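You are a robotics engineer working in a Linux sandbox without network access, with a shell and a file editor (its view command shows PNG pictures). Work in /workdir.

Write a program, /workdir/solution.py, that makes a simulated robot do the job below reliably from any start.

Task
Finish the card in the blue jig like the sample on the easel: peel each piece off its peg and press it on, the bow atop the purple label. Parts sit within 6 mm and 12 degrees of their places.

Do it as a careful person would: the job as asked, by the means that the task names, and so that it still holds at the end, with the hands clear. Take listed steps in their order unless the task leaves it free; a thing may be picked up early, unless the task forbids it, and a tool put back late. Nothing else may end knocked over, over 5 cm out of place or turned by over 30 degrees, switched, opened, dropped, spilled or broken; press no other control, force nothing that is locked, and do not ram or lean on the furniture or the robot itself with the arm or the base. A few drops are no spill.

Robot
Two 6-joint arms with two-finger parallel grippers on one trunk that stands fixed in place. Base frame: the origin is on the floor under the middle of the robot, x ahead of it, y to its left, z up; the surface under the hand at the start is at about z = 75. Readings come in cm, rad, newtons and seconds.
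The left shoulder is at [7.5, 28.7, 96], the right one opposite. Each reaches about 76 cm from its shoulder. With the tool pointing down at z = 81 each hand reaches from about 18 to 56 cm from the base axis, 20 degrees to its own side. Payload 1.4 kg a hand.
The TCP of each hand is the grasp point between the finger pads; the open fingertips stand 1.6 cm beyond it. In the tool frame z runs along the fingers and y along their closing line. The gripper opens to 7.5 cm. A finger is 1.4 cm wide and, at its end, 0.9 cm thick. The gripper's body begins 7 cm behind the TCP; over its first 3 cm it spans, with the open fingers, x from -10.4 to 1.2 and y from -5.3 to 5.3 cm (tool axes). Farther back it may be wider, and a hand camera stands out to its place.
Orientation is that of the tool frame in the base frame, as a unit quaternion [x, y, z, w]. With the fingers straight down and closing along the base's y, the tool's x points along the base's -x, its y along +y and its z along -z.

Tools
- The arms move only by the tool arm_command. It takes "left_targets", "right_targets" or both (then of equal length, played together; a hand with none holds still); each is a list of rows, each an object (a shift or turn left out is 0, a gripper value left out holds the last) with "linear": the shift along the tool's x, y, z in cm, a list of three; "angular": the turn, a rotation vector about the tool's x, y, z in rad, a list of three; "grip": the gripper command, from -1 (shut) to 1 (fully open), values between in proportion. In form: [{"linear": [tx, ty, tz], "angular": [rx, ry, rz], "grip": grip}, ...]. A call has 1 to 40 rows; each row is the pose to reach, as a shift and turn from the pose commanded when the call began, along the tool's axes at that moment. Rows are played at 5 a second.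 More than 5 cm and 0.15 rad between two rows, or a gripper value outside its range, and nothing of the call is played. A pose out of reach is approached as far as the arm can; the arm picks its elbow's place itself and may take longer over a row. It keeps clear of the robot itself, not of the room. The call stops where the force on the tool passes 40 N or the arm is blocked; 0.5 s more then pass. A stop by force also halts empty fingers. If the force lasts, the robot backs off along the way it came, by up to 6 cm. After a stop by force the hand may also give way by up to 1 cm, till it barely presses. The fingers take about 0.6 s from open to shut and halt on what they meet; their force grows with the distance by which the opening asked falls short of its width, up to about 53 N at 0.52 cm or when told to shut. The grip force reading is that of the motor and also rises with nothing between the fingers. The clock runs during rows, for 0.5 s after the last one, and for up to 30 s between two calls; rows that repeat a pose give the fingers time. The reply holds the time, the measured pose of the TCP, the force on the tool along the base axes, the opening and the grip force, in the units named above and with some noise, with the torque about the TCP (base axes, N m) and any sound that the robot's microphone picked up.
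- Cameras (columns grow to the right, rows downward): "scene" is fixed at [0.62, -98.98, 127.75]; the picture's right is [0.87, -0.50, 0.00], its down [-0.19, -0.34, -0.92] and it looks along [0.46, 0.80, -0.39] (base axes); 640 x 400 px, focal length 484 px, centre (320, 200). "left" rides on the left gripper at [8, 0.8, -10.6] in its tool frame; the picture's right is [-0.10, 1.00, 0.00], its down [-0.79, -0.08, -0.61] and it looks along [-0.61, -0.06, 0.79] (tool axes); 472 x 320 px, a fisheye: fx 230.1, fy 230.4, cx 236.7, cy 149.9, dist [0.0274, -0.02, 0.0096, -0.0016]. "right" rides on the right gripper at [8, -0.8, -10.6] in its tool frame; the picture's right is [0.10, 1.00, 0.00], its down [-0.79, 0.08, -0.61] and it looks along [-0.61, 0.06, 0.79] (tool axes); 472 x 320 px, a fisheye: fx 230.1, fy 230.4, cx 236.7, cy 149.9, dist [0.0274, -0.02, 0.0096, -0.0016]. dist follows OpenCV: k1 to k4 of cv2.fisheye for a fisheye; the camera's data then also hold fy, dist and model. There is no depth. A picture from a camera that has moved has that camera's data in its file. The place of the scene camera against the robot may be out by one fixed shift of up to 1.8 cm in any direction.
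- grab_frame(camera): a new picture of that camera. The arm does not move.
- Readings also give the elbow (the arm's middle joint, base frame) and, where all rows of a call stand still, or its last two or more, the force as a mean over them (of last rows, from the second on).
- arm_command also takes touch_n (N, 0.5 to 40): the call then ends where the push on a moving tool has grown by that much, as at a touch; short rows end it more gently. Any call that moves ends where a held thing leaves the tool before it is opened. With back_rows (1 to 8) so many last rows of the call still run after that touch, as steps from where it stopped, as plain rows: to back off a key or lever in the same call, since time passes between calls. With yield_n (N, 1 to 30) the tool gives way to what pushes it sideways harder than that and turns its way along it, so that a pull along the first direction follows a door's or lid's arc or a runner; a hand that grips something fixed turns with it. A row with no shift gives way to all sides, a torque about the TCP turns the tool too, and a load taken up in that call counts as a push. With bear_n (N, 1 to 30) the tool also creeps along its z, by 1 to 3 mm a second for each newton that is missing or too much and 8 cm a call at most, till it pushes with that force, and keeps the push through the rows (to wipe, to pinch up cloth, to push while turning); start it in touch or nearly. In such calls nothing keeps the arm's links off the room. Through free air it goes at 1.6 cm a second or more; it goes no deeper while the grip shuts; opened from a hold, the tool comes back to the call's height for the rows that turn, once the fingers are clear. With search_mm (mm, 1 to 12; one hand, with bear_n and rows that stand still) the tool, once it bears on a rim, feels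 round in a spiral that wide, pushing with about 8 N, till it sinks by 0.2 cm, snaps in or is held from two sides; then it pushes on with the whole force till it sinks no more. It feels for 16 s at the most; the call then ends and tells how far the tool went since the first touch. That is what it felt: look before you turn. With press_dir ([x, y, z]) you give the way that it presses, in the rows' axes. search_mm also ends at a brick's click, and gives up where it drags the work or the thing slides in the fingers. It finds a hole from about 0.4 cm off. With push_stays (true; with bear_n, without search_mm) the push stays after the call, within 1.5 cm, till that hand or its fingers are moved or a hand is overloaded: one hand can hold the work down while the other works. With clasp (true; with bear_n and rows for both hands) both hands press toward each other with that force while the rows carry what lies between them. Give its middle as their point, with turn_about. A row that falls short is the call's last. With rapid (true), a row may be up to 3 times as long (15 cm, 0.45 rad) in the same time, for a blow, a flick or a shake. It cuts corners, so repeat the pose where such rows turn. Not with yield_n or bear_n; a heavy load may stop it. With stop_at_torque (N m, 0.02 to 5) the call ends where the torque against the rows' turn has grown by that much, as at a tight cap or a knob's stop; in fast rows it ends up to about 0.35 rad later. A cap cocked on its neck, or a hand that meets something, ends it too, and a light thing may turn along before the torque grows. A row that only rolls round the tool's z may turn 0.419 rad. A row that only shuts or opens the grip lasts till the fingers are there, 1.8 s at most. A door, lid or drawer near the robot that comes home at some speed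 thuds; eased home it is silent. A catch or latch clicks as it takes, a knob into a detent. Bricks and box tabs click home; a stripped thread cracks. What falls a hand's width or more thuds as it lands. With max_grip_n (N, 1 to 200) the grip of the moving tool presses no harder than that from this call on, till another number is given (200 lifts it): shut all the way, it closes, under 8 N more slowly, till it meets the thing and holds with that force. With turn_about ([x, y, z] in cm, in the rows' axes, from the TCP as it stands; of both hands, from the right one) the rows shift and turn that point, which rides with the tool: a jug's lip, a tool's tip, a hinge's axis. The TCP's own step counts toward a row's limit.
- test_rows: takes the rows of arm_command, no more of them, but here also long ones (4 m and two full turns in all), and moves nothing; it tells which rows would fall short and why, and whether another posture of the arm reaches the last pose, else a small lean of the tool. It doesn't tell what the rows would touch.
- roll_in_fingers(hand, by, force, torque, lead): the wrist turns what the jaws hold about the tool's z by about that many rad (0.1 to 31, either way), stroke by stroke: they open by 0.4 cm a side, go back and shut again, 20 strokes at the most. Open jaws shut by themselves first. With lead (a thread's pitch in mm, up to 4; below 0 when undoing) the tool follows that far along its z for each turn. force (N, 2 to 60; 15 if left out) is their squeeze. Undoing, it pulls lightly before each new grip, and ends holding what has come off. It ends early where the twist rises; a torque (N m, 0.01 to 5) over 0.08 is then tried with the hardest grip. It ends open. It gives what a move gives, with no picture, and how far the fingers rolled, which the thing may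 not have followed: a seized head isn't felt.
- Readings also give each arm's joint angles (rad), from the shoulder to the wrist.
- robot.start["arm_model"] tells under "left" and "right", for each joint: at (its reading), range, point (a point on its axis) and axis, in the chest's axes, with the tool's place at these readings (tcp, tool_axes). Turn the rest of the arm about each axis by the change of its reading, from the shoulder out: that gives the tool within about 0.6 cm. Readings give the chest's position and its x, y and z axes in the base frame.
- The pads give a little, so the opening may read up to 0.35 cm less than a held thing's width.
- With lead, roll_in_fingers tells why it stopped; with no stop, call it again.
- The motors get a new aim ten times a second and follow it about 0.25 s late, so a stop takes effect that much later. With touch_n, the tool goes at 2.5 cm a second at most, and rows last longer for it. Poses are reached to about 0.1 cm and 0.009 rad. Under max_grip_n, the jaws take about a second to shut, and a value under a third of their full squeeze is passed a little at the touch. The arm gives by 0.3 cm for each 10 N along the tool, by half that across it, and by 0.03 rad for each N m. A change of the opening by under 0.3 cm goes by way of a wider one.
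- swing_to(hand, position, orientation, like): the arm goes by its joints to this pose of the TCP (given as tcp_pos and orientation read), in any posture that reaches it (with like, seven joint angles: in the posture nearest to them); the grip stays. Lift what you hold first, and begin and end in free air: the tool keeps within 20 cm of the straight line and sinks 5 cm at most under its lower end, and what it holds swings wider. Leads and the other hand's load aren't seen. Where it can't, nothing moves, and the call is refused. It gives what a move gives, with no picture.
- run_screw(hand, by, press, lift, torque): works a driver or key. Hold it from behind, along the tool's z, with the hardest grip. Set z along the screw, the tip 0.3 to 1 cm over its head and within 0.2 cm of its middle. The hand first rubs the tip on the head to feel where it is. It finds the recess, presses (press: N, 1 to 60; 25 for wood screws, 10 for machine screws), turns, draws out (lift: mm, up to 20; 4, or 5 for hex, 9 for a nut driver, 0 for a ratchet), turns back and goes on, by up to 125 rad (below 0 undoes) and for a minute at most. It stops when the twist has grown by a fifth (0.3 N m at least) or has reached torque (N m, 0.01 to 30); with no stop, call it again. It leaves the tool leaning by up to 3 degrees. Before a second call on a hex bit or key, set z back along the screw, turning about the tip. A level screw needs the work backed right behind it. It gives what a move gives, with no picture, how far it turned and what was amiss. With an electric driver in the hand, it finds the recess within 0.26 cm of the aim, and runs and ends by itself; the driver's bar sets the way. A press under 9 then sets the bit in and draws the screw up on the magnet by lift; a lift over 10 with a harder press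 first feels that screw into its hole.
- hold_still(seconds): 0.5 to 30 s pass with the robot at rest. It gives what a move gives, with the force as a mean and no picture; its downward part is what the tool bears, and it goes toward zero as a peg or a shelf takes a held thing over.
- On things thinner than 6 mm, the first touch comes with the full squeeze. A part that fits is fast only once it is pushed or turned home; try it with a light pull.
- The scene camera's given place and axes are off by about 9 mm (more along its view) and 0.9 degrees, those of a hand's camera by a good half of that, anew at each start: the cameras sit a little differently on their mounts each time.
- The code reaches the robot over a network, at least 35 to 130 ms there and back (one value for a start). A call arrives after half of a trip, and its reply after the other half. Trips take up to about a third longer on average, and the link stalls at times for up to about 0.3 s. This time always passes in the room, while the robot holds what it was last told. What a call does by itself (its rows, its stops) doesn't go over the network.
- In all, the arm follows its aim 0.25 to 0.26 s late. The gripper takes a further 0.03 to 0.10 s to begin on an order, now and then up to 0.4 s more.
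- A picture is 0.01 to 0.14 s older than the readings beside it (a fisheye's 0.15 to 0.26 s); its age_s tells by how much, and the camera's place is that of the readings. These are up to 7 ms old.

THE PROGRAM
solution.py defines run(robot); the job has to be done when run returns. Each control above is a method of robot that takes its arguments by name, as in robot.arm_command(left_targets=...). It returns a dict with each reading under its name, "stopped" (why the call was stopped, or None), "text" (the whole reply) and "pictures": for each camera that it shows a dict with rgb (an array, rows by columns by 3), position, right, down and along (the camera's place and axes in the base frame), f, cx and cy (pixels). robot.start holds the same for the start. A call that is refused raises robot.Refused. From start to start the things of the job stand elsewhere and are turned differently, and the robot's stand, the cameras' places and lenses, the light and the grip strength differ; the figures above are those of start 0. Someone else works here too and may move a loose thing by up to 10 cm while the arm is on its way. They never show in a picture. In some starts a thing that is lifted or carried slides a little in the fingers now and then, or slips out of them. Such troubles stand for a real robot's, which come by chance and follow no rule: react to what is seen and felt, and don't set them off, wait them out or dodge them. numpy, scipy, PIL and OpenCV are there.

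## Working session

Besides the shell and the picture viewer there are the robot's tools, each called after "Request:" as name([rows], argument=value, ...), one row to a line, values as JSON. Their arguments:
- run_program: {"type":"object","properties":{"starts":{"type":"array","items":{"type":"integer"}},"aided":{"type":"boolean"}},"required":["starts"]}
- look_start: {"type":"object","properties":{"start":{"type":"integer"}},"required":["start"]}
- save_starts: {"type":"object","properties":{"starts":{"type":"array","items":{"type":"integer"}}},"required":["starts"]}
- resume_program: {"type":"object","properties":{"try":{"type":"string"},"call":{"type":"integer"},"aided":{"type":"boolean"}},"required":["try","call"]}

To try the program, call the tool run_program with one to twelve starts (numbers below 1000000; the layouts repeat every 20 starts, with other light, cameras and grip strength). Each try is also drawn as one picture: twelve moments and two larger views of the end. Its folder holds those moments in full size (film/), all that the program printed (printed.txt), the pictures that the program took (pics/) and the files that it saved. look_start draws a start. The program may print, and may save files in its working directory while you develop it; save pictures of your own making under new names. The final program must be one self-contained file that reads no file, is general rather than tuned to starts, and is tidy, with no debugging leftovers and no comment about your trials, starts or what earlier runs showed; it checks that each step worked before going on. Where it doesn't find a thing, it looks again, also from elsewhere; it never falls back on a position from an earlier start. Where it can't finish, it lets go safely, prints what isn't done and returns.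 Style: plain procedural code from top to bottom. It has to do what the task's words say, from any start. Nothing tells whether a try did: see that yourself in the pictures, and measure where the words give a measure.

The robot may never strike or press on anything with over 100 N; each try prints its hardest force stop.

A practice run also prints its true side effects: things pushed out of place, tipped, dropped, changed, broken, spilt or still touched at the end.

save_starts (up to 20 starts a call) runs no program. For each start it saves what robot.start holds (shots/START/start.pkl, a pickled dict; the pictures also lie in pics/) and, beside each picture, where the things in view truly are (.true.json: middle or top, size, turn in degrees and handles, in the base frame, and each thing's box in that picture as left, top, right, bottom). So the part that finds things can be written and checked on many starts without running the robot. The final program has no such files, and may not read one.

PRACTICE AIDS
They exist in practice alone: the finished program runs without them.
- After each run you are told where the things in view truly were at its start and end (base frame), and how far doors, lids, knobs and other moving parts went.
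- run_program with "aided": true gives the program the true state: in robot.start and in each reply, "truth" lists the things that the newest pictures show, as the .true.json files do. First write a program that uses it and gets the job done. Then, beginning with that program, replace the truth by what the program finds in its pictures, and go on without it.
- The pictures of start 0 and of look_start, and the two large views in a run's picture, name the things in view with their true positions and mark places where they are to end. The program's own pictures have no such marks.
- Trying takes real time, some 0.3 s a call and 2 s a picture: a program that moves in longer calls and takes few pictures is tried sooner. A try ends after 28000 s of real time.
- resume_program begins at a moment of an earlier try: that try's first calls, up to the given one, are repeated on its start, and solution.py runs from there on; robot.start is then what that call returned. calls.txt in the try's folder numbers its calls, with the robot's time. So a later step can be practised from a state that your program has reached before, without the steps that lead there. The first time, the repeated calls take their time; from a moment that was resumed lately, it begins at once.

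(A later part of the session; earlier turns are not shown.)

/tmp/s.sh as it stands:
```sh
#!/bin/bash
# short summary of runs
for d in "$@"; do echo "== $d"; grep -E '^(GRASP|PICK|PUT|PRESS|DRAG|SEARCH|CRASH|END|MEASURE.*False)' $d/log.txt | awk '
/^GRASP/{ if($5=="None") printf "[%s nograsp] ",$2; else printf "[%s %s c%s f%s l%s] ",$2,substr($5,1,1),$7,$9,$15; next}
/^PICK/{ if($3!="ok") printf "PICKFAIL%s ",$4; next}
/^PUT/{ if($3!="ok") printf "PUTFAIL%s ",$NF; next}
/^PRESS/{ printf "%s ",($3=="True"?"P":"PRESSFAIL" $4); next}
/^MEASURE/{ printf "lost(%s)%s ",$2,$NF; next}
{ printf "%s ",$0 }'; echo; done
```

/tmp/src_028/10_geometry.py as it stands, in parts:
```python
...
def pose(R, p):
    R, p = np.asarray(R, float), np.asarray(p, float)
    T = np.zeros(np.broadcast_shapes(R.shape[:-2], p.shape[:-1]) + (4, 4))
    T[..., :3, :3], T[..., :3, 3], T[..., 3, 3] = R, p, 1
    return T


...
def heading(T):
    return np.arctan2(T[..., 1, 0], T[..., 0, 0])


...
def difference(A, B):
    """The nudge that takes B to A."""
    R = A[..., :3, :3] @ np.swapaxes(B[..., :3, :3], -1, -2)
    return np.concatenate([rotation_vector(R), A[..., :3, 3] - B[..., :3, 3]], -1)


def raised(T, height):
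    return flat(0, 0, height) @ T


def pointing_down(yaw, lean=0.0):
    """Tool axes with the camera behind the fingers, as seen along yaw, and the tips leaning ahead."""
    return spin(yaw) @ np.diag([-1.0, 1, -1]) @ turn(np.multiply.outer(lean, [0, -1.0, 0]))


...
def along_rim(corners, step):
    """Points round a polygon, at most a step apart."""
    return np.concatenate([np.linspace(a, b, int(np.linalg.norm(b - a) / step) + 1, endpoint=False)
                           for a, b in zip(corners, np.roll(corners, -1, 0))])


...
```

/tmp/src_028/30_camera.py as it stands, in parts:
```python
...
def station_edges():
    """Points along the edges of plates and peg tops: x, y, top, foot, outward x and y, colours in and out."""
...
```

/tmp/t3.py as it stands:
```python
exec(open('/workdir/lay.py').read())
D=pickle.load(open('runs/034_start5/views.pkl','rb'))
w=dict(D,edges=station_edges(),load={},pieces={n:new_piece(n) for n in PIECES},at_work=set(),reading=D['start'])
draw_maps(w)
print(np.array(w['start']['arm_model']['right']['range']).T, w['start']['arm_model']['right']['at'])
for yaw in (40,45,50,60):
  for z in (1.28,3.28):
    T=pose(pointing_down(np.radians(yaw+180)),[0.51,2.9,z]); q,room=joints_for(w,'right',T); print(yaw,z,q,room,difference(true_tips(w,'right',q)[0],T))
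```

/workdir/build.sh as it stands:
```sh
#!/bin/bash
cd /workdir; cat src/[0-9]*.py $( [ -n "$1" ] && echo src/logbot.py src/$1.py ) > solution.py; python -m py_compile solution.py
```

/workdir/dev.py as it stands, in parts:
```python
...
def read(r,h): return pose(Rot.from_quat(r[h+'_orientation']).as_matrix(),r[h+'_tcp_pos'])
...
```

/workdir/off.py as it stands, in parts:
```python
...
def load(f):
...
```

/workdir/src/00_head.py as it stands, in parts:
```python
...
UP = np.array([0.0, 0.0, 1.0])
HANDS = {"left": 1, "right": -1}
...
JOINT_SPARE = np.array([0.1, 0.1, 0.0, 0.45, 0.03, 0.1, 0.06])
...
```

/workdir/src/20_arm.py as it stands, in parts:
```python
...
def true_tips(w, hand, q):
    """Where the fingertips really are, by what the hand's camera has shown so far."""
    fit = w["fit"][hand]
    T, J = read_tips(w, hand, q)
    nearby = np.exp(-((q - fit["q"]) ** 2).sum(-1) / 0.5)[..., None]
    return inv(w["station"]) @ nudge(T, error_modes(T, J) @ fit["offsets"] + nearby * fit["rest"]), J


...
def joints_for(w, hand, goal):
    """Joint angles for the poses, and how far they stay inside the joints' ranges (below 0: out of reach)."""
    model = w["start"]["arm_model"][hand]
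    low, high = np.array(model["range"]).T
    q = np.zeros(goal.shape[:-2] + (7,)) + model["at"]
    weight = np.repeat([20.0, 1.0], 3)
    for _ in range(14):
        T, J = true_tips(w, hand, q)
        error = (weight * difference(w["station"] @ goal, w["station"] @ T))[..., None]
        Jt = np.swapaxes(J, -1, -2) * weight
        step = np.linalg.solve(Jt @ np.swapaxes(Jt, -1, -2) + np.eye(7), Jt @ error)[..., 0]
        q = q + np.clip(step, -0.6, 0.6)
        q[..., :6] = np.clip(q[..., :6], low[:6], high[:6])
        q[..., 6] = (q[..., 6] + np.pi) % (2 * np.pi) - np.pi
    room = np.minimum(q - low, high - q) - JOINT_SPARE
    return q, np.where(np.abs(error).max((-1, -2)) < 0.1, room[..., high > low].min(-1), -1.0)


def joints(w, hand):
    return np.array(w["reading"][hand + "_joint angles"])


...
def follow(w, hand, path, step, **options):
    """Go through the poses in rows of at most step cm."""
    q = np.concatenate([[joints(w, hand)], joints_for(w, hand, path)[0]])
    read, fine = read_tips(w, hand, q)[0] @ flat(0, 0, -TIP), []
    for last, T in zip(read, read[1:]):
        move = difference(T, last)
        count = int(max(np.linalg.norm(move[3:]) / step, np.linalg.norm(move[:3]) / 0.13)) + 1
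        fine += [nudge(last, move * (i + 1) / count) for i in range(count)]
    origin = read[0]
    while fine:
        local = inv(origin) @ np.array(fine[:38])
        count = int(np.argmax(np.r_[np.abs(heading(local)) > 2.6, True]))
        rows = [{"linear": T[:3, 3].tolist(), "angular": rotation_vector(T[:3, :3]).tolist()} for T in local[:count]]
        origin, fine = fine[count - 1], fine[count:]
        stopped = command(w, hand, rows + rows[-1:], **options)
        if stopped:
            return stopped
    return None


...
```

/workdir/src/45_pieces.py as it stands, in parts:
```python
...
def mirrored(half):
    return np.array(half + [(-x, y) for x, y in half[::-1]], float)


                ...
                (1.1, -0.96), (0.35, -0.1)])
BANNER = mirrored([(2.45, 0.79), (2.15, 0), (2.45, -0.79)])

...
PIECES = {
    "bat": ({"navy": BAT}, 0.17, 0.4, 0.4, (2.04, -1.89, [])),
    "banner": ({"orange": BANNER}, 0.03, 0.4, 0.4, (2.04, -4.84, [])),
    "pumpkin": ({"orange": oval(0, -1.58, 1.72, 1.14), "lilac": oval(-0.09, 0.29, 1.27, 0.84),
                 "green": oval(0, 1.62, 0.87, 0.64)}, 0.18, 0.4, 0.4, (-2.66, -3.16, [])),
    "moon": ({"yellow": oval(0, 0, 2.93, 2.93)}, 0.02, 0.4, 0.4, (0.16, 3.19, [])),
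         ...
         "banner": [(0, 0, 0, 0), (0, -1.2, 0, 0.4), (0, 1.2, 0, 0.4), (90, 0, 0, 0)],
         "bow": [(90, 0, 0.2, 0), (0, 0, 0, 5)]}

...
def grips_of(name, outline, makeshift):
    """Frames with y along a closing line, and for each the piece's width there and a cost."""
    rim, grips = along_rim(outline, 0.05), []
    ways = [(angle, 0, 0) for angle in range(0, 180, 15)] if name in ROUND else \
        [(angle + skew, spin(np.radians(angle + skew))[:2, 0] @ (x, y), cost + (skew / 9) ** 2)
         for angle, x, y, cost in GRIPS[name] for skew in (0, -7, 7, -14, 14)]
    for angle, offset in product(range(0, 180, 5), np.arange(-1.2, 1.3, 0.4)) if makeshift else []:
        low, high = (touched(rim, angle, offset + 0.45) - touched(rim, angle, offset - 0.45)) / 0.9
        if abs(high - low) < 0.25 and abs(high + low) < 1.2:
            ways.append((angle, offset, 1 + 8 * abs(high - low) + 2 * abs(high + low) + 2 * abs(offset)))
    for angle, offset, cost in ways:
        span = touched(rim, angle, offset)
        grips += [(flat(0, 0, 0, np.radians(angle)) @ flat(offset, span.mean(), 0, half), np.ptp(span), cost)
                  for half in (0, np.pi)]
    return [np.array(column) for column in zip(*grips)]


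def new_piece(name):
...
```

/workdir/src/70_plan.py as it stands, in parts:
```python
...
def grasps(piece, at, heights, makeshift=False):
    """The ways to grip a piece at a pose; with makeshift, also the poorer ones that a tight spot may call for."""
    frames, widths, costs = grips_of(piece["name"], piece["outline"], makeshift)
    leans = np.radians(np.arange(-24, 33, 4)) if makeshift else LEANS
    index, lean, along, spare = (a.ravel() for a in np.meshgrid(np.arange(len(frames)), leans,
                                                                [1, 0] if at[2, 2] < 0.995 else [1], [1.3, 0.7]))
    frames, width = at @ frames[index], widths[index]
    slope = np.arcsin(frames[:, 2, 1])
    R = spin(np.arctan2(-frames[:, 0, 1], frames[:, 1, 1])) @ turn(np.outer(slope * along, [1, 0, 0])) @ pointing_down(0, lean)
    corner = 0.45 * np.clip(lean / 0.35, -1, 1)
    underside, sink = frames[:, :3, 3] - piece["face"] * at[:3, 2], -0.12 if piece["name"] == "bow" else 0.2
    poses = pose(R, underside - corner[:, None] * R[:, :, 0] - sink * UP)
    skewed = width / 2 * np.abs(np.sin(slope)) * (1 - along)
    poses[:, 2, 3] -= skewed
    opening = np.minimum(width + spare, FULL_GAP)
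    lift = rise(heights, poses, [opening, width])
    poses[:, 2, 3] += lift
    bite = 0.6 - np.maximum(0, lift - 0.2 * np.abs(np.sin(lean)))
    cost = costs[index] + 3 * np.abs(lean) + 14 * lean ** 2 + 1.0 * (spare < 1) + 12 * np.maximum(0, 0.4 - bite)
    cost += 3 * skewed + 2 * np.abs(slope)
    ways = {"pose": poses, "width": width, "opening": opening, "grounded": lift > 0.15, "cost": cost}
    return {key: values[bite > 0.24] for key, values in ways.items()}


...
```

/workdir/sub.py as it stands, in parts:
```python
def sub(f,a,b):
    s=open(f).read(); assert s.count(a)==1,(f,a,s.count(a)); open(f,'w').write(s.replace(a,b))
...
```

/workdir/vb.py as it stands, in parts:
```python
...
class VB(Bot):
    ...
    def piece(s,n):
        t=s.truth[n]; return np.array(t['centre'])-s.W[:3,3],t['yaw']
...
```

View /tmp/v.png

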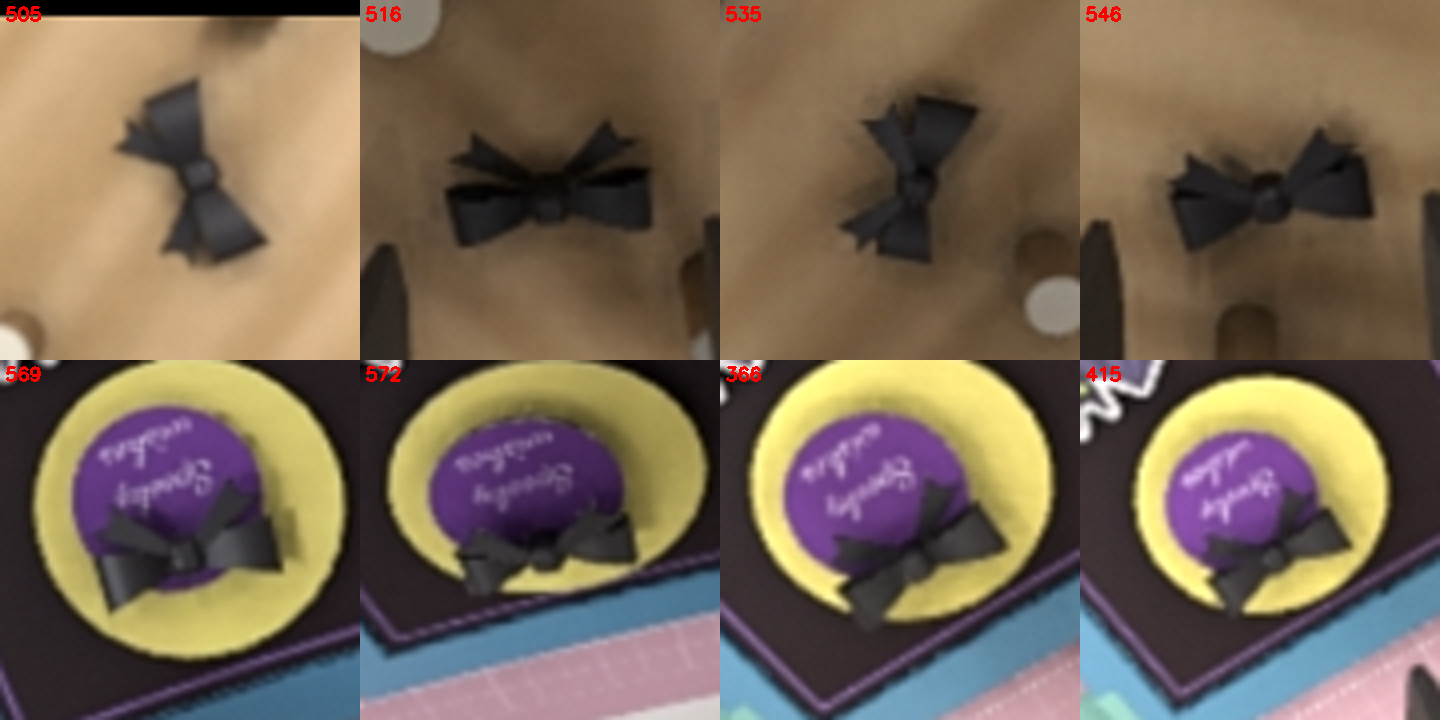

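```bash
cd /workdir; cat > /tmp/p.py <<'EOF'
from sub import *
f='src/20_arm.py'
sub(f,'''        q[..., :6] = np.clip(q[..., :6], low[:6], high[:6])
''','''        q[..., :6] = np.clip(q[..., :6], (low + JOINT_SPARE / 2)[:6], high[:6])
''')
sub(f,'''    q = np.concatenate([[joints(w, hand)], joints_for(w, hand, path)[0]])
''','''    q = np.concatenate([[joints(w, hand)], joints_for(w, hand, path)[0]])
    short = difference(path, true_tips(w, hand, q[1:])[0])
    if short[:, 5].max() > 0.6 or np.abs(short * [10, 10, 10, 1, 1, 1]).max() > 3:
        return "out of reach"
''')
f='src/45_pieces.py'
sub(f,'"bow": [(90, 0, 0.2, 0), (0, 0, 0, 5)]}','"bow": [(90, 0, 0.3, 0), (0, 0, 0, 0.8)]}')
sub(f,'''    rim, grips = along_rim(outline, 0.05), []
''','''    rim, grips = along_rim(BOW_LOOPS if name == "bow" else outline, 0.05), []
''')
sub(f,'''BANNER = mirrored''','''BOW_LOOPS = np.c_[mirrored([(0.3, 0.58), (1.5, 0.95), (1.7, 0.95), (1.7, -0.1)]), np.zeros(8)]
BANNER = mirrored''')
f='src/70_plan.py'
sub(f,'''    underside, sink = frames[:, :3, 3] - piece["face"] * at[:3, 2], -0.12 if piece["name"] == "bow" else 0.2
    poses = pose(R, underside - corner[:, None] * R[:, :, 0] - sink * UP)
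''','''    underside = frames[:, :3, 3] - piece["face"] * at[:3, 2]
    sink = np.where(width < 1.5, -0.28, -0.05) if piece["name"] == "bow" else np.full(len(width), 0.2)
    poses = pose(R, underside - corner[:, None] * R[:, :, 0] - sink[:, None] * UP)
''')
sub(f,'bite = 0.6 - np.maximum','bite = 0.4 + sink.clip(0) - np.maximum')
EOF
PYTHONPATH=. python /tmp/p.py; python /tmp/t3.py | head -4; cat > /tmp/t4.py <<'EOF'
exec(open('/workdir/lay.py').read())
p=new_piece('bow')
for m in (False,True):
    fr,wd,c=grips_of('bow',p['outline'],m)
    print([(round(np.degrees(heading(f))),f[:2,3].round(2).tolist(),round(a,2),round(b,1)) for f,a,b in zip(fr[::2],wd[::2],c[::2])][10*m:])
# IK convergence over the working volume
D=pickle.load(open('runs/034_start5/views.pkl','rb'))
w=dict(D,edges=station_edges(),load={},pieces={n:new_piece(n) for n in PIECES},at_work=set(),reading=D['start'])
rng=np.random.default_rng(0); N=4000
T=pose(pointing_down(rng.uniform(-np.pi,np.pi,N),rng.uniform(-.5,.5,N)),np.c_[rng.uniform(-5,40,N),rng.uniform(-20,15,N),rng.uniform(0,12,N)])
for h in HANDS:
    q,room=joints_for(w,h,T); q2,room2=joints_for(w,h,raised(T,2))
    print(h,(room>0).mean(),((room>0.1)&(room2==-1)).sum(),((room2>0.1)&(room==-1)).sum())
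EOF
python /tmp/t4.py
```

```text
[[-2.58 -1.54  0.    0.03 -1.54  0.03 -2.06]
 [ 3.02  2.06  0.    3.05  1.54  3.11  2.06]] [0.33231, 0.30788, 0.0, 1.51948, 1.31109, 1.57289, 0.33091]
40 1.28 [ 0.83  1.26  0.    0.63  1.23  1.55 -1.46] 0.14753676291888912 [-0. -0. -0. -0.  0. -0.]
40 3.28 [ 0.83  1.25  0.    0.58  1.3   1.55 -1.46] 0.09102775145496173 [-0. -0. -0. -0.  0. -0.]
[(90, [-0.0, 0.3], np.float64(3.4), np.float64(0.0)), (83, [-0.02, 0.3], np.float64(3.5), np.float64(0.6)), (97, [0.02, 0.3], np.float64(3.5), np.float64(0.6)), (76, [-0.03, 0.31], np.float64(3.55), np.float64(2.4)), (104, [0.03, 0.31], np.float64(3.55), np.float64(2.4)), (0, [0.0, 0.3], np.float64(0.79), np.float64(0.8)), (-7, [0.04, 0.31], np.float64(1.0), np.float64(1.4)), (7, [-0.04, 0.31], np.float64(1.0), np.float64(1.4)), (-14, [0.08, 0.33], np.float64(1.23), np.float64(3.2)), (14, [-0.08, 0.33], np.float64(1.23), np.float64(3.2))]
[(0, [-1.2, 0.42], np.float64(1.05), np.float64(3.7)), (0, [-0.8, 0.42], np.float64(1.04), np.float64(4.2)), (0, [0.0, 0.3], np.float64(0.79), np.float64(1.0)), (0, [0.8, 0.42], np.float64(1.04), np.float64(4.2)), (0, [1.2, 0.42], np.float64(1.05), np.float64(3.7)), (5, [-1.24, 0.41], np.float64(1.15), np.float64(4.1)), (5, [-0.84, 0.42], np.float64(1.17), np.float64(4.1)), (5, [-0.03, 0.31], np.float64(0.94), np.float64(3.3)), (5, [0.38, 0.29], np.float64(0.9), np.float64(2.7)), (5, [0.77, 0.35], np.float64(1.03), np.float64(4.3)), (5, [1.17, 0.39], np.float64(1.06), np.float64(3.9)), (10, [-1.29, 0.39], np.float64(1.24), np.float64(5.0)), (10, [-0.89, 0.42], np.float64(1.3), np.float64(3.6)), (10, [-0.47, 0.39], np.float64(1.24), np.float64(5.0)), (10, [0.36, 0.25], np.float64(0.96), np.float64(3.3)), (10, [0.76, 0.29], np.float64(1.02), np.float64(3.7)), (10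, [1.16, 0.35], np.float64(1.07), np.float64(4.1)), (15, [-0.94, 0.42], np.float64(1.42), np.float64(4.3)), (15, [-0.52, 0.4], np.float64(1.41), np.float64(4.8)), (15, [0.35, 0.26], np.float64(1.11), np.float64(5.0)), (15, [0.76, 0.24], np.float64(1.07), np.float64(4.2)), (15, [1.16, 0.31], np.float64(1.07), np.float64(3.7)), (20, [-0.99, 0.39], np.float64(1.54), np.float64(5.5)), (20, [-0.58, 0.43], np.float64(1.61), np.float64(4.2)), (20, [0.76, 0.24], np.float64(1.22), np.float64(5.5)), (20, [1.17, 0.3], np.float64(1.12), np.float64(5.0)), (25, [-0.64, 0.43], np.float64(1.81), np.float64(3.9)), (30, [-0.7, 0.41], np.float64(1.94), np.float64(5.5)), (65, [0.01, 0.44], np.float64(3.53), np.float64(2.3)), (70, [0.0, 0.43], np.float64(3.55), np.float64(1.8)), (75, [-0.0, 0.41], np.float64(3.56), np.float64(1.8)), (80, [-0.07, 0.01], np.float64(3.53), np.float64(1.8)), (80, [-0.0, 0.41], np.float64(3.53), np.float64(1.8)), (80, [0.07, 0.8], np.float64(3.53), np.float64(3.3)), (85, [-0.03, 0.0], np.float64(3.47), np.float64(1.6)), (85, [-0.0, 0.4], np.float64(3.48), np.float64(1.9)), (85, [0.03, 0.8], np.float64(3.47), np.float64(3.1)), (90, [-0.0, 0.0], np.float64(3.4), np.float64(1.0)), (90, [-0.0, 0.4], np.float64(3.4), np.float64(1.8)), (90, [0.0, 0.8], np.float64(3.4), np.float64(2.6)), (95, [0.03, 0.0], np.float64(3.47), np.float64(1.6)), (95, [0.0, 0.4], np.float64(3.48), np.float64(1.9)), (95, [-0.03, 0.8], np.float64(3.47), np.float64(3.1)), (100, [0.07, 0.01], np.float64(3.53), np.float64(1.8)), (100, [0.0, 0.41], np.float64(3.53), np.float64(1.8)), (100, [-0.07, 0.8], np.float64(3.53), np.float64(3.3)), (105, [0.0, 0.41], np.float64(3.56), np.float64(1.8)), (110, [-0.0, 0.43], np.float64(3.55), np.float64(1.8)), (115, [-0.01, 0.44], np.float64(3.53), np.float64(2.3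)), (150, [0.7, 0.41], np.float64(1.94), np.float64(5.5)), (155, [0.64, 0.43], np.float64(1.81), np.float64(3.9)), (160, [0.99, 0.39], np.float64(1.54), np.float64(5.5)), (160, [0.58, 0.43], np.float64(1.61), np.float64(4.2)), (160, [-0.76, 0.24], np.float64(1.22), np.float64(5.5)), (160, [-1.17, 0.3], np.float64(1.12), np.float64(5.0)), (165, [0.94, 0.42], np.float64(1.42), np.float64(4.3)), (165, [0.52, 0.4], np.float64(1.41), np.float64(4.8)), (165, [-0.35, 0.26], np.float64(1.11), np.float64(5.0)), (165, [-0.76, 0.24], np.float64(1.07), np.float64(4.2)), (165, [-1.16, 0.31], np.float64(1.07), np.float64(3.7)), (170, [1.29, 0.39], np.float64(1.24), np.float64(5.0)), (170, [0.89, 0.42], np.float64(1.3), np.float64(3.6)), (170, [0.47, 0.39], np.float64(1.24), np.float64(5.0)), (170, [-0.36, 0.25], np.float64(0.96), np.float64(3.3)), (170, [-0.76, 0.29], np.float64(1.02), np.float64(3.7)), (170, [-1.16, 0.35], np.float64(1.07), np.float64(4.1)), (175, [1.24, 0.41], np.float64(1.15), np.float64(4.1)), (175, [0.84, 0.42], np.float64(1.17), np.float64(4.1)), (175, [0.03, 0.31], np.float64(0.94), np.float64(3.3)), (175, [-0.38, 0.29], np.float64(0.9), np.float64(2.7)), (175, [-0.77, 0.35], np.float64(1.03), np.float64(4.3)), (175, [-1.17, 0.39], np.float64(1.06), np.float64(3.9))]
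left 0.24475 0 0
right 0.50775 0 0
```

```bash
cd /workdir; sed -i 's/np.where(width < 1.5, -0.28, -0.05)/np.where(width < 1.5, -0.22, -0.05)/' src/70_plan.py; ./build.sh dev
```

```text
(no output)
```

Request:
run_program(starts=[7,8,10,11,13,14], aided=true)

```text
start 7: the program ran to its end; ended at 853 s after 444 calls; force stops 0; side effects: none; picture: runs/035_start7/film.png
truly, at the start (base frame, cm): moon sticker middle [35.4, 13.8, 76.0], turned 125.0 degrees; round label sticker middle [41.7, -9.6, 75.2], turned 98.0 degrees; pumpkin sticker middle [41.4, -1.9, 75.6], turned 136.0 degrees; bat sticker middle [30.8, 4.3, 75.8], turned -152.0 degrees; banner sticker middle [24.2, 12.3, 75.5], turned 156.0 degrees; ribbon bow middle [21.9, 5.7, 75.4], turned 45.0 degrees; sample easel middle [32.1, 36.7, 82.5], turned -92.0 degrees; bare black card middle [31.5, 21.0, 75.7], turned -90.0 degrees; glue stick cap middle [50.0, 19.5, 82.8], turned 90.0 degrees; glue stick middle [50.0, 19.5, 79.0], turned 90.0 degrees; tablet middle [61.5, -27.4, 75.8], turned 90.0 degrees; bare acrylic block middle [64.9, -47.1, 75.9], turned 130.0 degrees; punch lever middle [57.8, 1.5, 80.4], turned to -0.0 degrees (shut 0.0, open 17.0); purple card strip middle [62.0, 10.5, 75.0], turned 93.0 degrees; circle punch middle [58.0, 1.5, 77.3], turned 90.0 degrees
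truly, at the end (base frame, cm): moon sticker middle [34.6, 21.0, 76.0], turned -176.0 degrees; round label sticker middle [34.6, 20.5, 76.4], turned -88.0 degrees; pumpkin sticker middle [28.4, 23.6, 76.0], turned -87.0 degrees; bat sticker middle [29.5, 19.0, 76.0], turned -89.0 degrees; banner sticker middle [26.6, 19.1, 76.0], turned -90.0 degrees; ribbon bow middle [35.2, 20.7, 77.0], turned -93.0 degrees; sample easel middle [32.1, 36.7, 82.5], turned -92.0 degrees; bare black card middle [31.4, 21.0, 75.7], turned -90.0 degrees; glue stick cap middle [50.0, 19.5, 82.8], turned 90.0 degrees; glue stick middle [50.0, 19.5, 79.0], turned 90.0 degrees; tablet middle [61.5, -27.4, 75.8], turned 90.0 degrees; bare acrylic block middle [64.9, -47.1, 75.9], turned 130.0 degrees
truly, parts that move: punch lever turns from 0 (shut) to 17 (open) degrees: -0 at the start, -0 to -0 on the way, -0 at the end; press crank turns from 0 (shut) to 1440 (open) degrees: 0 at the start, 0 to 0 on the way, 0 at the end; steel roller turns from -10 (shut) to 1100 (open) degrees: 0 at the start, 0 to 0 on the way, 0 at the end; tablet power key slides from 0 (shut) to 2 (open) mm: -0 at the start, -0 to -0 on the way, -0 at the end
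All six pieces are pressed on in their places.

start 8: the program ran to its end; ended at 994 s after 518 calls; force stops 0; side effects: none; picture: runs/035_start8/film.png
truly, at the start (base frame, cm): moon sticker middle [44.1, -12.1, 75.7], turned 85.0 degrees; round label sticker middle [37.8, -0.7, 75.6], turned -111.0 degrees; pumpkin sticker middle [56.8, -11.7, 75.5], turned -89.0 degrees; bat sticker middle [48.9, 12.6, 75.9], turned -129.0 degrees; banner sticker middle [59.3, 3.4, 75.2], turned 63.0 degrees; ribbon bow middle [48.1, 6.2, 76.0], turned -36.0 degrees; bare black card middle [46.5, 21.0, 75.7], turned -90.0 degrees; sample easel middle [45.8, 40.1, 82.5], turned -92.0 degrees; glue stick cap middle [65.0, 19.5, 82.8], turned 90.0 degrees; glue stick middle [65.0, 19.5, 79.0], turned 90.0 degrees
truly, at the end (base frame, cm): moon sticker middle [49.8, 20.8, 76.0], turned 128.0 degrees; round label sticker middle [49.3, 20.4, 76.4], turned -89.0 degrees; pumpkin sticker middle [43.3, 23.6, 76.0], turned -90.0 degrees; bat sticker middle [44.3, 19.1, 76.0], turned -91.0 degrees; banner sticker middle [41.6, 19.0, 76.0], turned -90.0 degrees; ribbon bow middle [50.2, 20.5, 77.0], turned -92.0 degrees; sample easel middle [45.8, 40.1, 82.5], turned -92.0 degrees; bare black card middle [46.4, 21.1, 75.7], turned -90.0 degrees; glue stick cap middle [65.0, 19.5, 82.8], turned 90.0 degrees; glue stick middle [65.0, 19.5, 79.0], turned 90.0 degrees
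truly, parts that move: punch lever turns from 0 (shut) to 17 (open) degrees: -0 at the start, -0 to -0 on the way, -0 at the end; press crank turns from 0 (shut) to 1440 (open) degrees: 0 at the start, 0 to 0 on the way, 0 at the end; tablet power key slides from 0 (shut) to 2 (open) mm: -0 at the start, -0 to -0 on the way, -0 at the end; steel roller turns from -10 (shut) to 1100 (open) degrees: 0 at the start, 0 to 0 on the way, 0 at the end
All six pieces are pressed on in their places.

start 10: the program ran to its end; ended at 866 s after 452 calls; force stops 0; side effects: none; picture: runs/035_start10/film.png
truly, at the start (base frame, cm): moon sticker middle [38.5, 10.4, 76.0], turned -3.0 degrees; round label sticker middle [21.7, 2.6, 75.2], turned -123.0 degrees; pumpkin sticker middle [30.7, -14.1, 75.8], turned -136.0 degrees; bat sticker middle [38.6, -19.7, 75.2], turned -89.0 degrees; banner sticker middle [42.9, -1.3, 75.2], turned -150.0 degrees; ribbon bow middle [40.3, -7.6, 75.8], turned 131.0 degrees; bare black card middle [31.5, 16.0, 75.7], turned -90.0 degrees; sample easel middle [40.5, 32.8, 82.5], turned -109.0 degrees; glue stick cap middle [50.0, 14.5, 82.8], turned 90.0 degrees; glue stick middle [50.0, 14.5, 79.0], turned 90.0 degrees; punch lever middle [57.8, -3.5, 80.4], turned to -0.0 degrees (shut 0.0, open 17.0); circle punch middle [58.0, -3.5, 77.3], turned 90.0 degrees; purple card strip middle [62.0, 5.5, 75.0], turned 93.0 degrees; tablet middle [61.5, -32.4, 75.8], turned 90.0 degrees; burnisher middle [68.0, -17.1, 75.2], turned 90.0 degrees; button dish middle [70.5, -6.0, 76.2], turned 90.0 degrees
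truly, at the end (base frame, cm): moon sticker middle [34.9, 15.8, 76.0], turned -3.0 degrees; round label sticker middle [34.2, 15.5, 76.4], turned -92.0 degrees; pumpkin sticker middle [28.5, 18.6, 76.0], turned -90.0 degrees; bat sticker middle [29.5, 14.0, 76.0], turned -90.0 degrees; banner sticker middle [26.5, 14.1, 76.0], turned -90.0 degrees; ribbon bow middle [35.2, 15.5, 77.0], turned -90.0 degrees; sample easel middle [40.5, 32.8, 82.5], turned -109.0 degrees; bare black card middle [31.5, 16.0, 75.7], turned -90.0 degrees; glue stick cap middle [50.0, 14.5, 82.8], turned 90.0 degrees; glue stick middle [50.0, 14.5, 79.0], turned 90.0 degrees; tablet middle [61.5, -32.4, 75.8], turned 90.0 degrees; bare acrylic block middle [64.9, -52.1, 75.9], turned 130.0 degrees
truly, parts that move: punch lever turns from 0 (shut) to 17 (open) degrees: -0 at the start, -0 to -0 on the way, -0 at the end; press crank turns from 0 (shut) to 1440 (open) degrees: 0 at the start, 0 to 0 on the way, 0 at the end; steel roller turns from -10 (shut) to 1100 (open) degrees: 0 at the start, 0 to 0 on the way, 0 at the end; tablet power key slides from 0 (shut) to 2 (open) mm: -0 at the start, -0 to -0 on the way, -0 at the end
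All six pieces are pressed on in their places.

start 11: the program ran to its end; ended at 1106 s after 525 calls; force stops 0; side effects: none; picture: runs/035_start11/film.png
truly, at the start (base frame, cm): moon sticker middle [47.8, 6.4, 75.9], turned 150.0 degrees; round label sticker middle [46.9, -13.5, 75.8], turned 41.0 degrees; pumpkin sticker middle [56.0, -18.1, 75.2], turned 6.0 degrees; bat sticker middle [58.6, -8.7, 75.2], turned -28.0 degrees; banner sticker middle [36.5, -10.2, 75.2], turned 58.0 degrees; ribbon bow middle [46.0, -4.6, 76.0], turned 177.0 degrees; bare black card middle [46.5, 16.0, 75.7], turned -90.0 degrees; sample easel middle [53.8, 35.9, 82.5], turned -73.0 degrees; glue stick cap middle [65.0, 14.5, 82.8], turned 90.0 degrees; glue stick middle [65.0, 14.5, 79.0], turned 90.0 degrees
truly, at the end (base frame, cm): moon sticker middle [49.7, 16.0, 76.0], turned -149.0 degrees; round label sticker middle [49.5, 15.6, 76.4], turned -89.0 degrees; pumpkin sticker middle [56.0, -18.1, 75.2], turned 6.0 degrees; bat sticker middle [44.4, 13.9, 76.0], turned -92.0 degrees; banner sticker middle [41.5, 14.0, 76.0], turned -90.0 degrees; ribbon bow middle [50.1, 15.3, 77.0], turned -88.0 degrees; sample easel middle [53.8, 35.9, 82.5], turned -73.0 degrees; bare black card middle [46.5, 16.0, 75.7], turned -90.0 degrees; glue stick cap middle [65.0, 14.5, 82.8], turned 90.0 degrees
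truly, parts that move: punch lever turns from 0 (shut) to 17 (open) degrees: -0 at the start, -0 to -0 on the way, -0 at the end; press crank turns from 0 (shut) to 1440 (open) degrees: 0 at the start, 0 to 0 on the way, 0 at the end; steel roller turns from -10 (shut) to 1100 (open) degrees: 0 at the start, 0 to 0 on the way, 0 at the end; tablet power key slides from 0 (shut) to 2 (open) mm: -0 at the start, -0 to -0 on the way, -0 at the end
Not done: pumpkin

start 13: the program ran to its end; ended at 903 s after 433 calls; force stops 0; side effects: none; picture: runs/035_start13/film.png
truly, at the start (base frame, cm): moon sticker middle [33.9, 2.3, 75.9], turned 69.0 degrees; round label sticker middle [41.6, -22.2, 75.6], turned 143.0 degrees; pumpkin sticker middle [49.6, -16.5, 75.2], turned -118.0 degrees; bat sticker middle [46.0, 4.8, 75.8], turned -14.0 degrees; banner sticker middle [27.4, -22.7, 75.2], turned 91.0 degrees; ribbon bow middle [46.5, -4.5, 75.4], turned 92.0 degrees; sample easel middle [44.4, 28.2, 82.5], turned -98.0 degrees; punch lever middle [62.8, -8.5, 80.4], turned to -0.0 degrees (shut 0.0, open 17.0); bare black card middle [36.5, 11.0, 75.7], turned -90.0 degrees; circle punch middle [63.0, -8.5, 77.3], turned 90.0 degrees; glue stick cap middle [55.0, 9.5, 82.8], turned 90.0 degrees; glue stick middle [55.0, 9.5, 79.0], turned 90.0 degrees; tablet middle [66.5, -37.4, 75.8], turned 90.0 degrees
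truly, at the end (base frame, cm): moon sticker middle [39.6, 10.8, 76.0], turned 88.0 degrees; round label sticker middle [39.4, 10.4, 76.4], turned -91.0 degrees; pumpkin sticker middle [33.4, 13.7, 76.0], turned -91.0 degrees; bat sticker middle [34.7, 8.8, 76.0], turned -90.0 degrees; banner sticker middle [31.5, 9.2, 76.0], turned -90.0 degrees; ribbon bow middle [40.4, 10.3, 77.0], turned -88.0 degrees; sample easel middle [44.4, 28.2, 82.5], turned -98.0 degrees; bare black card middle [36.5, 11.1, 75.7], turned -90.0 degrees; glue stick cap middle [55.0, 9.5, 82.8], turned 90.0 degrees; tablet power key middle [63.0, -23.7, 75.8], slid to -0.0 (shut 0.0, open 0.2); tablet middle [66.5, -37.4, 75.8], turned 90.0 degrees; glue stick middle [55.0, 9.5, 79.0], turned 90.0 degrees
truly, parts that move: punch lever turns from 0 (shut) to 17 (open) degrees: -0 at the start, -0 to -0 on the way, -0 at the end; press crank turns from 0 (shut) to 1440 (open) degrees: 0 at the start, 0 to 0 on the way, 0 at the end; steel roller turns from -10 (shut) to 1100 (open) degrees: 0 at the start, 0 to 0 on the way, 0 at the end; tablet power key slides from 0 (shut) to 2 (open) mm: -0 at the start, -0 to -0 on the way, -0 at the end
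Not done: bow

start 14: the program ran to its end; ended at 1009 s after 518 calls; force stops 0; side effects: none; picture: runs/035_start14/film.png
truly, at the start (base frame, cm): moon sticker middle [43.6, 0.6, 75.2], turned -123.0 degrees; round label sticker middle [27.8, 0.0, 75.8], turned -150.0 degrees; pumpkin sticker middle [22.2, -15.5, 75.6], turned 36.0 degrees; bat sticker middle [42.0, -16.6, 75.2], turned -78.0 degrees; banner sticker middle [26.5, -7.4, 75.8], turned -170.0 degrees; ribbon bow middle [34.4, -4.8, 76.0], turned -17.0 degrees; bare black card middle [31.5, 11.0, 75.7], turned -90.0 degrees; glue stick cap middle [50.0, 9.5, 82.8], turned 90.0 degrees; sample easel middle [40.2, 26.3, 82.5], turned -111.0 degrees; glue stick middle [50.0, 9.5, 79.0], turned 90.0 degrees; punch lever middle [57.8, -8.5, 80.4], turned to -0.0 degrees (shut 0.0, open 17.0); circle punch middle [58.0, -8.5, 77.3], turned 90.0 degrees; tablet middle [61.5, -37.4, 75.8], turned 90.0 degrees; purple card strip middle [62.0, 0.5, 75.0], turned 93.0 degrees; burnisher middle [68.0, -22.1, 75.2], turned 90.0 degrees; button dish middle [70.5, -11.0, 76.2], turned 90.0 degrees
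truly, at the end (base frame, cm): moon sticker middle [34.8, 10.8, 76.0], turned -43.0 degrees; round label sticker middle [34.3, 10.6, 76.4], turned -90.0 degrees; pumpkin sticker middle [28.4, 13.7, 76.0], turned -91.0 degrees; bat sticker middle [29.5, 9.0, 76.0], turned -90.0 degrees; banner sticker middle [26.6, 8.9, 76.0], turned -90.0 degrees; ribbon bow middle [35.4, 10.4, 77.0], turned -95.0 degrees; sample easel middle [40.2, 26.3, 82.5], turned -111.0 degrees; bare black card middle [31.5, 11.0, 75.7], turned -90.0 degrees; glue stick cap middle [50.0, 9.5, 82.8], turned 90.0 degrees; tablet middle [61.5, -37.4, 75.8], turned 90.0 degrees; glue stick middle [50.0, 9.5, 79.0], turned 90.0 degrees; punch lever middle [57.8, -8.5, 80.4], turned to -0.0 degrees (shut 0.0, open 17.0); circle punch middle [58.0, -8.5, 77.3], turned 90.0 degrees; bare acrylic block middle [64.9, -57.1, 75.9], turned 130.0 degrees
truly, parts that move: punch lever turns from 0 (shut) to 17 (open) degrees: -0 at the start, -0 to -0 on the way, -0 at the end; press crank turns from 0 (shut) to 1440 (open) degrees: 0 at the start, 0 to 0 on the way, 0 at the end; steel roller turns from -10 (shut) to 1100 (open) degrees: 0 at the start, 0 to 0 on the way, 0 at the end; tablet power key slides from 0 (shut) to 2 (open) mm: -0 at the start, -0 to -0 on the way, -0 at the end
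All six pieces are pressed on in their places.
```

```bash
cd /workdir; /tmp/s.sh runs/035_*; grep -nE 'pumpkin' runs/035_start11/log.txt | cut -c1-170 | head -8; grep -nE 'bow' runs/035_start13/log.txt | cut -c1-170 | tail -22
```

```text
== runs/035_start10
SEARCH ['bat', 'banner', 'pumpkin', 'moon', 'label', 'bow'] [bat r c3.7 f1 l9] P [banner l c3.1 f1 l0] P [pumpkin l c4.2 f1 l0] P [moon l c0.5 f1 l0] P [label l c0.7 f1 l0] [label l c0.6 f1 l0] P [bow r c4.8 f1 l9] [bow l c0.1 f1 l0] P P P P END calls 452 t 866.3 real 900 
== runs/035_start11
SEARCH ['bat', 'banner', 'pumpkin', 'moon', 'label', 'bow'] [bat r c9.3 f1 l29] P [pumpkin r c23.6 f0 l0] SEARCH ['banner'] [banner l c4.3 f1 l0] P [pumpkin r c23.3 f0 l0] DRAG pumpkin #168 [pumpkin r c23.3 f0 l0] [pumpkin r c23.2 f0 l0] DRAG pumpkin #194 [pumpkin r c23.2 f0 l0] [pumpkin r c23.2 f0 l0] DRAG pumpkin #216 [pumpkin r c23.2 f0 l0] [pumpkin r c23.2 f0 l0] DRAG pumpkin #240 [pumpkin r c23.2 f0 l0] [pumpkin r c23.3 f0 l0] DRAG pumpkin #264 [pumpkin r c23.2 f0 l0] [pumpkin r c23.2 f0 l0] DRAG pumpkin #287 [moon l c0.6 f1 l0] P [label r c5.6 f0 l0] [label l c0.8 f1 l0] P [bow l c3.7 f1 l10] PUTFAIL#450 [bow l c2.2 f1 l10] P END calls 525 t 1105.5 real 1180 
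== runs/035_start13
SEARCH ['bat', 'banner', 'pumpkin', 'moon', 'label', 'bow'] [bat l c3.7 f1 l19] P [banner r c4.7 f1 l0] P SEARCH ['label'] [pumpkin r c4.7 f1 l9] P SEARCH ['label'] [moon l c0.8 f1 l0] P SEARCH ['label'] [label r c2.7 f1 l0] P [bow r c6.0 f1 l0] PRESSFAIL#346 PRESSFAIL#352 PRESSFAIL#358 PRESSFAIL#364 PRESSFAIL#370 PRESSFAIL#376 PRESSFAIL#382 PRESSFAIL#388 PRESSFAIL#394 PRESSFAIL#400 PRESSFAIL#406 END calls 433 t 902.6 real 924 
== runs/035_start14
SEARCH ['bat', 'banner', 'pumpkin', 'moon', 'label', 'bow'] [bat r c0.8 f1 l0] [bat l c0.7 f1 l0] P [pumpkin nograsp] [pumpkin nograsp] DRAG pumpkin #132 [pumpkin nograsp] [pumpkin r c11.8 f0 l-11] [banner l c0.6 f1 l0] P [pumpkin r c3.9 f1 l9] P [moon l c0.7 f1 l0] [moon l c0.5 f1 l0] P [label l c0.6 f1 l0] P lost(bow)#420 [bow l c2.3 f1 l0] P P P P END calls 518 t 1009.3 real 1006 
== runs/035_start7
SEARCH ['bat', 'banner', 'pumpkin', 'moon', 'label', 'bow'] [bat l c0.6 f1 l0] P lost(banner)#82 [banner l c9.7 f1 l29] PICKFAIL#101 SEARCH ['bow'] [banner r c7.6 f0 l0] [banner l c0.7 f1 l0] P [pumpkin l c3.7 f1 l0] P [moon l c1.2 f1 l0] P [label l c2.2 f1 l0] P [bow l c2.8 f1 l-9] P P P P END calls 444 t 853.4 real 871 
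== runs/035_start8
SEARCH ['bat', 'banner', 'pumpkin', 'moon', 'label', 'bow'] [bat l c2.1 f1 l0] P [banner l c12.5 f0 l27] [banner l c1.7 f1 l0] P [pumpkin r c11.8 f0 l11] [pumpkin l c3.8 f1 l0] P [moon l c5.2 f1 l19] P [label l c2.4 f1 l9] P [bow l c6.8 f0 l9] [bow l c0.3 f1 l0] PUTFAIL#418 [bow l c0.3 f1 l0] P P P P END calls 518 t 993.5 real 1026 
12:SEARCH ['bat', 'banner', 'pumpkin', 'moon', 'label', 'bow']
24:  found pumpkin (33.80 9.23 0.66 y97 t2) true(34.1 9.5 0.2 y96 t0)
97:MEASURE pumpkin try 1 True (34.09 9.47 0.37 y96 t0) true(34.1 9.5 0.2 y96 t0) miss 38.87 96 #87
98:GRASP pumpkin ready True right cost 23.6 final 0 fall 0.00 w 3.8/5.1 lean 0 (35.48 9.63 0.04 y6 t0)
107:  found pumpkin (34.09 9.47 0.37 y96 t0) true(34.1 9.5 0.2 y96 t0)
179:   fit pumpkin (34.08 9.45 0.40 y96 t0) [1.] [0.95]
182:MEASURE pumpkin try 2 True (34.09 9.46 0.40 y96 t0) true(34.1 9.5 0.2 y96 t0) miss 38.87 96 #157
183:GRASP pumpkin ready True right cost 23.3 final 0 fall 0.00 w 3.8/5.1 lean 0 (35.48 9.62 0.04 y6 t0)
449:PRESS bow False #370
452:   fit bow (0.69 3.90 1.88 y3 t0) [1.] [0.92]
455:MEASURE bow try 7 True (0.69 3.91 1.88 y4 t0) true(0.8 3.9 2.0 y2 t0) miss 0.15 4 #376
457:PRESS bow False #376
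460:   fit bow (0.69 3.90 1.88 y2 t0) [1.] [0.92]
463:MEASURE bow try 8 True (0.69 3.90 1.88 y4 t0) true(0.8 3.9 2.0 y2 t0) miss 0.15 4 #382
465:PRESS bow False #382
468:   fit bow (0.70 3.90 1.88 y3 t0) [1.] [0.92]
471:MEASURE bow try 9 True (0.69 3.91 1.88 y4 t0) true(0.8 3.9 2.0 y2 t0) miss 0.15 4 #388
473:PRESS bow False #388
476:   fit bow (0.69 3.90 1.88 y3 t0) [1.] [0.92]
479:MEASURE bow try 10 True (0.68 3.91 1.88 y4 t0) true(0.8 3.9 2.0 y2 t0) miss 0.15 4 #394
481:PRESS bow False #394
486:MEASURE bow try 11 True (0.69 3.91 1.88 y4 t0) true(0.8 3.9 2.0 y2 t0) miss 0.15 4 #400
488:PRESS bow False #400
491:   fit bow (0.70 3.90 1.88 y3 t0) [1.] [0.91]
494:MEASURE bow try 12 True (0.68 3.91 1.88 y4 t0) true(0.8 3.9 2.0 y2 t0) miss 0.15 4 #406
496:PRESS bow False #406
508:CHECK bow False (0.68 3.91 1.88 y4 t0) true(0.8 3.9 2.0 y2 t0)
518:CHECK bow False (0.68 3.91 1.88 y4 t0) true(0.8 3.9 2.0 y2 t0)
528:CHECK bow False (0.68 3.91 1.88 y4 t0) true(0.8 3.9 2.0 y2 t0)
538:CHECK bow False (0.68 3.91 1.88 y4 t0) true(0.8 3.9 2.0 y2 t0)
```

```bash
cd /workdir; grep -n -B12 -A3 'PRESS bow False #346' runs/035_start13/log.txt | cut -c1-260; echo; grep -n -B14 'DRAG pumpkin #168' runs/035_start11/log.txt | cut -c1-200; echo;  grep -n -B16 'DRAG pumpkin #132' runs/035_start14/log.txt | cut -c1-200; grep -E 'MEASURE pumpkin' runs/035_start14/log.txt
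```

```text
405-    #337 r n4 [-0.    0.08  0.55] -> (0.67 4.22 1.68 y78 t0) F [-2 -3  1] gap 3.5 5.9  
406-  touch -0.19
407-    #338 r n2 [] max_g=200 -> (0.79 4.20 1.52 y78 t0) F [2 2 0] gap 4.34 0.1  
408-PUT bow ok (0.73 3.74 1.66 y0 t0) #338
409-    #339 r n7 [-0.03 -0.01 -3.2 ] -> (0.76 4.22 4.60 y78 t0) F [ 0  0 -1] gap 4.34 0.1  
410-    #340 r n2 [] max_g=200 -> (0.71 4.27 4.81 y78 t0) F [-3 -4 -1] gap 7.51 0.1  
411-    #341 r n8 [-5.93  0.78  0.9 ] -> (0.37 -1.29 4.17 y75 t20) F [ 0 -1 -1] gap 7.51 0.2  
412-   look #343 r agree 319/153 (0.40 -1.34 3.97 y75 t20) rest [-0.02  0.17  0.01 -0.05 -0.06 -0.25]
413-    #344 r n19 [ 5.42 -0.82 -1.01] -> (-0.05 2.83 6.79 y15 t30) F [0 0 0] gap 7.51 0.0  
414-   look #346 r agree 293/145 (-0.13 2.72 6.79 y15 t29) rest [-0.38 -0.11  0.29 -0.1   0.06 -0.02]
415-MEASURE bow try 2 True (0.68 3.92 1.88 y4 t0) true(0.8 3.9 2.0 y2 t0) miss 0.15 4 #346
416-  TRAVEL FAILED right (0.68 3.92 4.90 y-150 t0)
417:PRESS bow False #346
418-    #347 r n19 [-0.3   4.36  2.99] -> (0.29 -1.06 4.49 y74 t20) F [1 3 0] gap 7.51 0.1  
419-   look #349 r agree 335/164 (0.47 -0.96 4.23 y74 t20) rest [-0.08  0.12 -0.14  0.08 -0.15 -0.26]
420-   fit bow (0.70 3.90 1.88 y3 t0) [1.] [0.92]

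181-   look #157 r agree 193/126 (32.76 7.58 5.58 y30 t10) rest [-0.02  0.14 -0.15 -0.02 -0.02 -0.  ]
182-MEASURE pumpkin try 2 True (34.09 9.46 0.40 y96 t0) true(34.1 9.5 0.2 y96 t0) miss 38.87 96 #157
183-GRASP pumpkin ready True right cost 23.3 final 0 fall 0.00 w 3.8/5.1 lean 0 (35.48 9.62 0.04 y6 t0)
184-    #158 r n5 [ 1.92 -0.71  2.31] -> (33.93 9.14 3.21 y30 t0) F [-4 -2  2] gap 7.51 0.1  ['head pan, tilt: [0.023, 0.932]']
185-   look #160 r agree 63/44 (34.01 9.10 3.24 y30 t0) rest [-0.3   0.12 -0.31 -0.05 -0.09  0.02]
186-    #161 r n2 [] max_g=10 -> (34.13 9.05 2.99 y30 t0) F [1 0 0] gap 0.01 0.1  ['head pan, tilt: [0.023, 0.932]']
187-    #162 r n4 [-0.03 -0.05  1.59] -> (34.15 9.31 1.55 y30 t0) F [5 2 0] gap 0.01 0.0  ['head pan, tilt: [0.023, 0.932]']
188-    #163 r n2 [-0.11  0.13  0.54] -> (34.08 9.20 0.95 y30 t0) F [0 0 1] gap 0.01 0.1  ['head pan, tilt: [0.023, 0.932]']
189-    #164 r n5 [-0.    0.07  0.65] -> (34.06 9.15 0.44 y30 t0) F [-1  0  1] gap 0.01 0.0  ['head pan, tilt: [0.023, 0.932]']
190-    #165 r n3 [0.05 0.03 0.29] -> (34.20 9.16 0.40 y30 t0) F [8 3 5] gap 0.01 0.0  ['head pan, tilt: [0.023, 0.932]']
191-  touch -0.00
192-    #166 r n8 [-1.52 -0.09 -0.07] bear_=3 -> (33.71 8.99 0.33 y30 t2) F [-1 -4  5] gap 0.01 0.2  ['head pan, tilt: [0.023, 0.932]']
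193-    #167 r n7 [ 0.29 -0.13 -3.18] -> (33.05 8.57 2.78 y30 t0) F [-1  0 -1] gap 0.01 0.0  ['head pan, tilt: [0.023, 0.932]']
194-    #168 r n2 [] max_g=200 -> (33.00 8.46 2.82 y30 t0) F [ 3  1 -1] gap 7.47 0.0  ['head pan, tilt: [0.023, 0.932]']
195:DRAG pumpkin #168

137-    #117 r n7 [-2.05  0.3   1.74] -> (26.06 -4.89 4.22 y-90 t10) F [-2 -1  0] gap 7.5 0.0  
138-   look #119 r agree 362/174 (26.01 -4.76 4.19 y-90 t9) rest [ 0.25 -0.52  0.02  0.08  0.05  0.01]
139-    #120 r n14 [ 4.02 -1.33 -1.05] -> (27.61 -7.83 6.25 y-135 t20) F [2 1 0] gap 7.5 0.0  
140-   look #122 r agree 231/121 (27.70 -7.89 6.28 y-135 t20) rest [ 0.48 -0.11 -0.11 -0.04 -0.06  0.03]
141-MEASURE pumpkin try 2 True (26.51 -9.42 0.75 y126 t10) true(26.5 -9.3 0.6 y126 t11) miss 29.84 126 #122
142-GRASP pumpkin ready True None
143-    #123 r n17 [ 2.18 -0.43  2.32] -> (26.75 -9.75 3.24 y-60 t0) F [-1 -1  1] gap 7.5 0.1  
144-   look #125 r agree 168/87 (26.81 -9.58 3.28 y-60 t0) rest [-0.38 -0.05 -0.18  0.15 -0.05  0.04]
145-    #126 r n2 [] max_g=10 -> (26.76 -9.54 3.29 y-60 t0) F [0 0 0] gap 0.03 0.0  
146-    #127 r n4 [0.03 0.09 1.57] -> (26.68 -9.62 1.70 y-60 t0) F [1 0 1] gap 0.03 0.1  
147-    #128 r n2 [0.03 0.   0.39] -> (26.74 -9.65 1.33 y-60 t0) F [0 0 1] gap 0.03 0.0  
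148-    #129 r n5 [-0.04  0.04  0.72] -> (26.78 -9.79 0.83 y-60 t0) F [ 2  1 12] gap 0.03 0.2  
149-  touch 0.12
150-    #130 r n2 [-0. -0.  0.] bear_=3 -> (26.73 -9.72 0.90 y-60 t0) F [1 1 7] gap 0.01 0.1  
151-    #131 r n7 [ 0.09  0.08 -3.19] -> (26.75 -9.72 3.98 y-60 t0) F [ 0 -1 -2] gap 0.04 0.0  
152-    #132 r n2 [] max_g=200 -> (26.70 -9.74 3.99 y-60 t0) F [0 0 0] gap 7.47 0.0  
153:DRAG pumpkin #132
MEASURE pumpkin try 1 True (26.52 -9.41 0.75 y126 t9) true(26.5 -9.3 0.6 y126 t11) miss 29.84 125 #116
MEASURE pumpkin try 2 True (26.51 -9.42 0.75 y126 t10) true(26.5 -9.3 0.6 y126 t11) miss 29.84 126 #122
MEASURE pumpkin try 3 True (26.51 -9.44 0.76 y126 t11) true(26.5 -9.4 0.6 y126 t11) miss 29.84 126 #138
MEASURE pumpkin try 4 True (26.52 -9.42 0.74 y126 t9) true(26.5 -9.4 0.6 y126 t11) miss 29.85 125 #144
MEASURE pumpkin try 5 True (33.06 14.09 0.40 y-60 t0) true(33.1 14.1 0.2 y-60 t0) miss 39.67 60 #229
MEASURE pumpkin try 6 True (-2.76 -3.09 1.20 y-1 t0) true(-2.7 -3.1 1.0 y-1 t0) miss 0.12 1 #265
```

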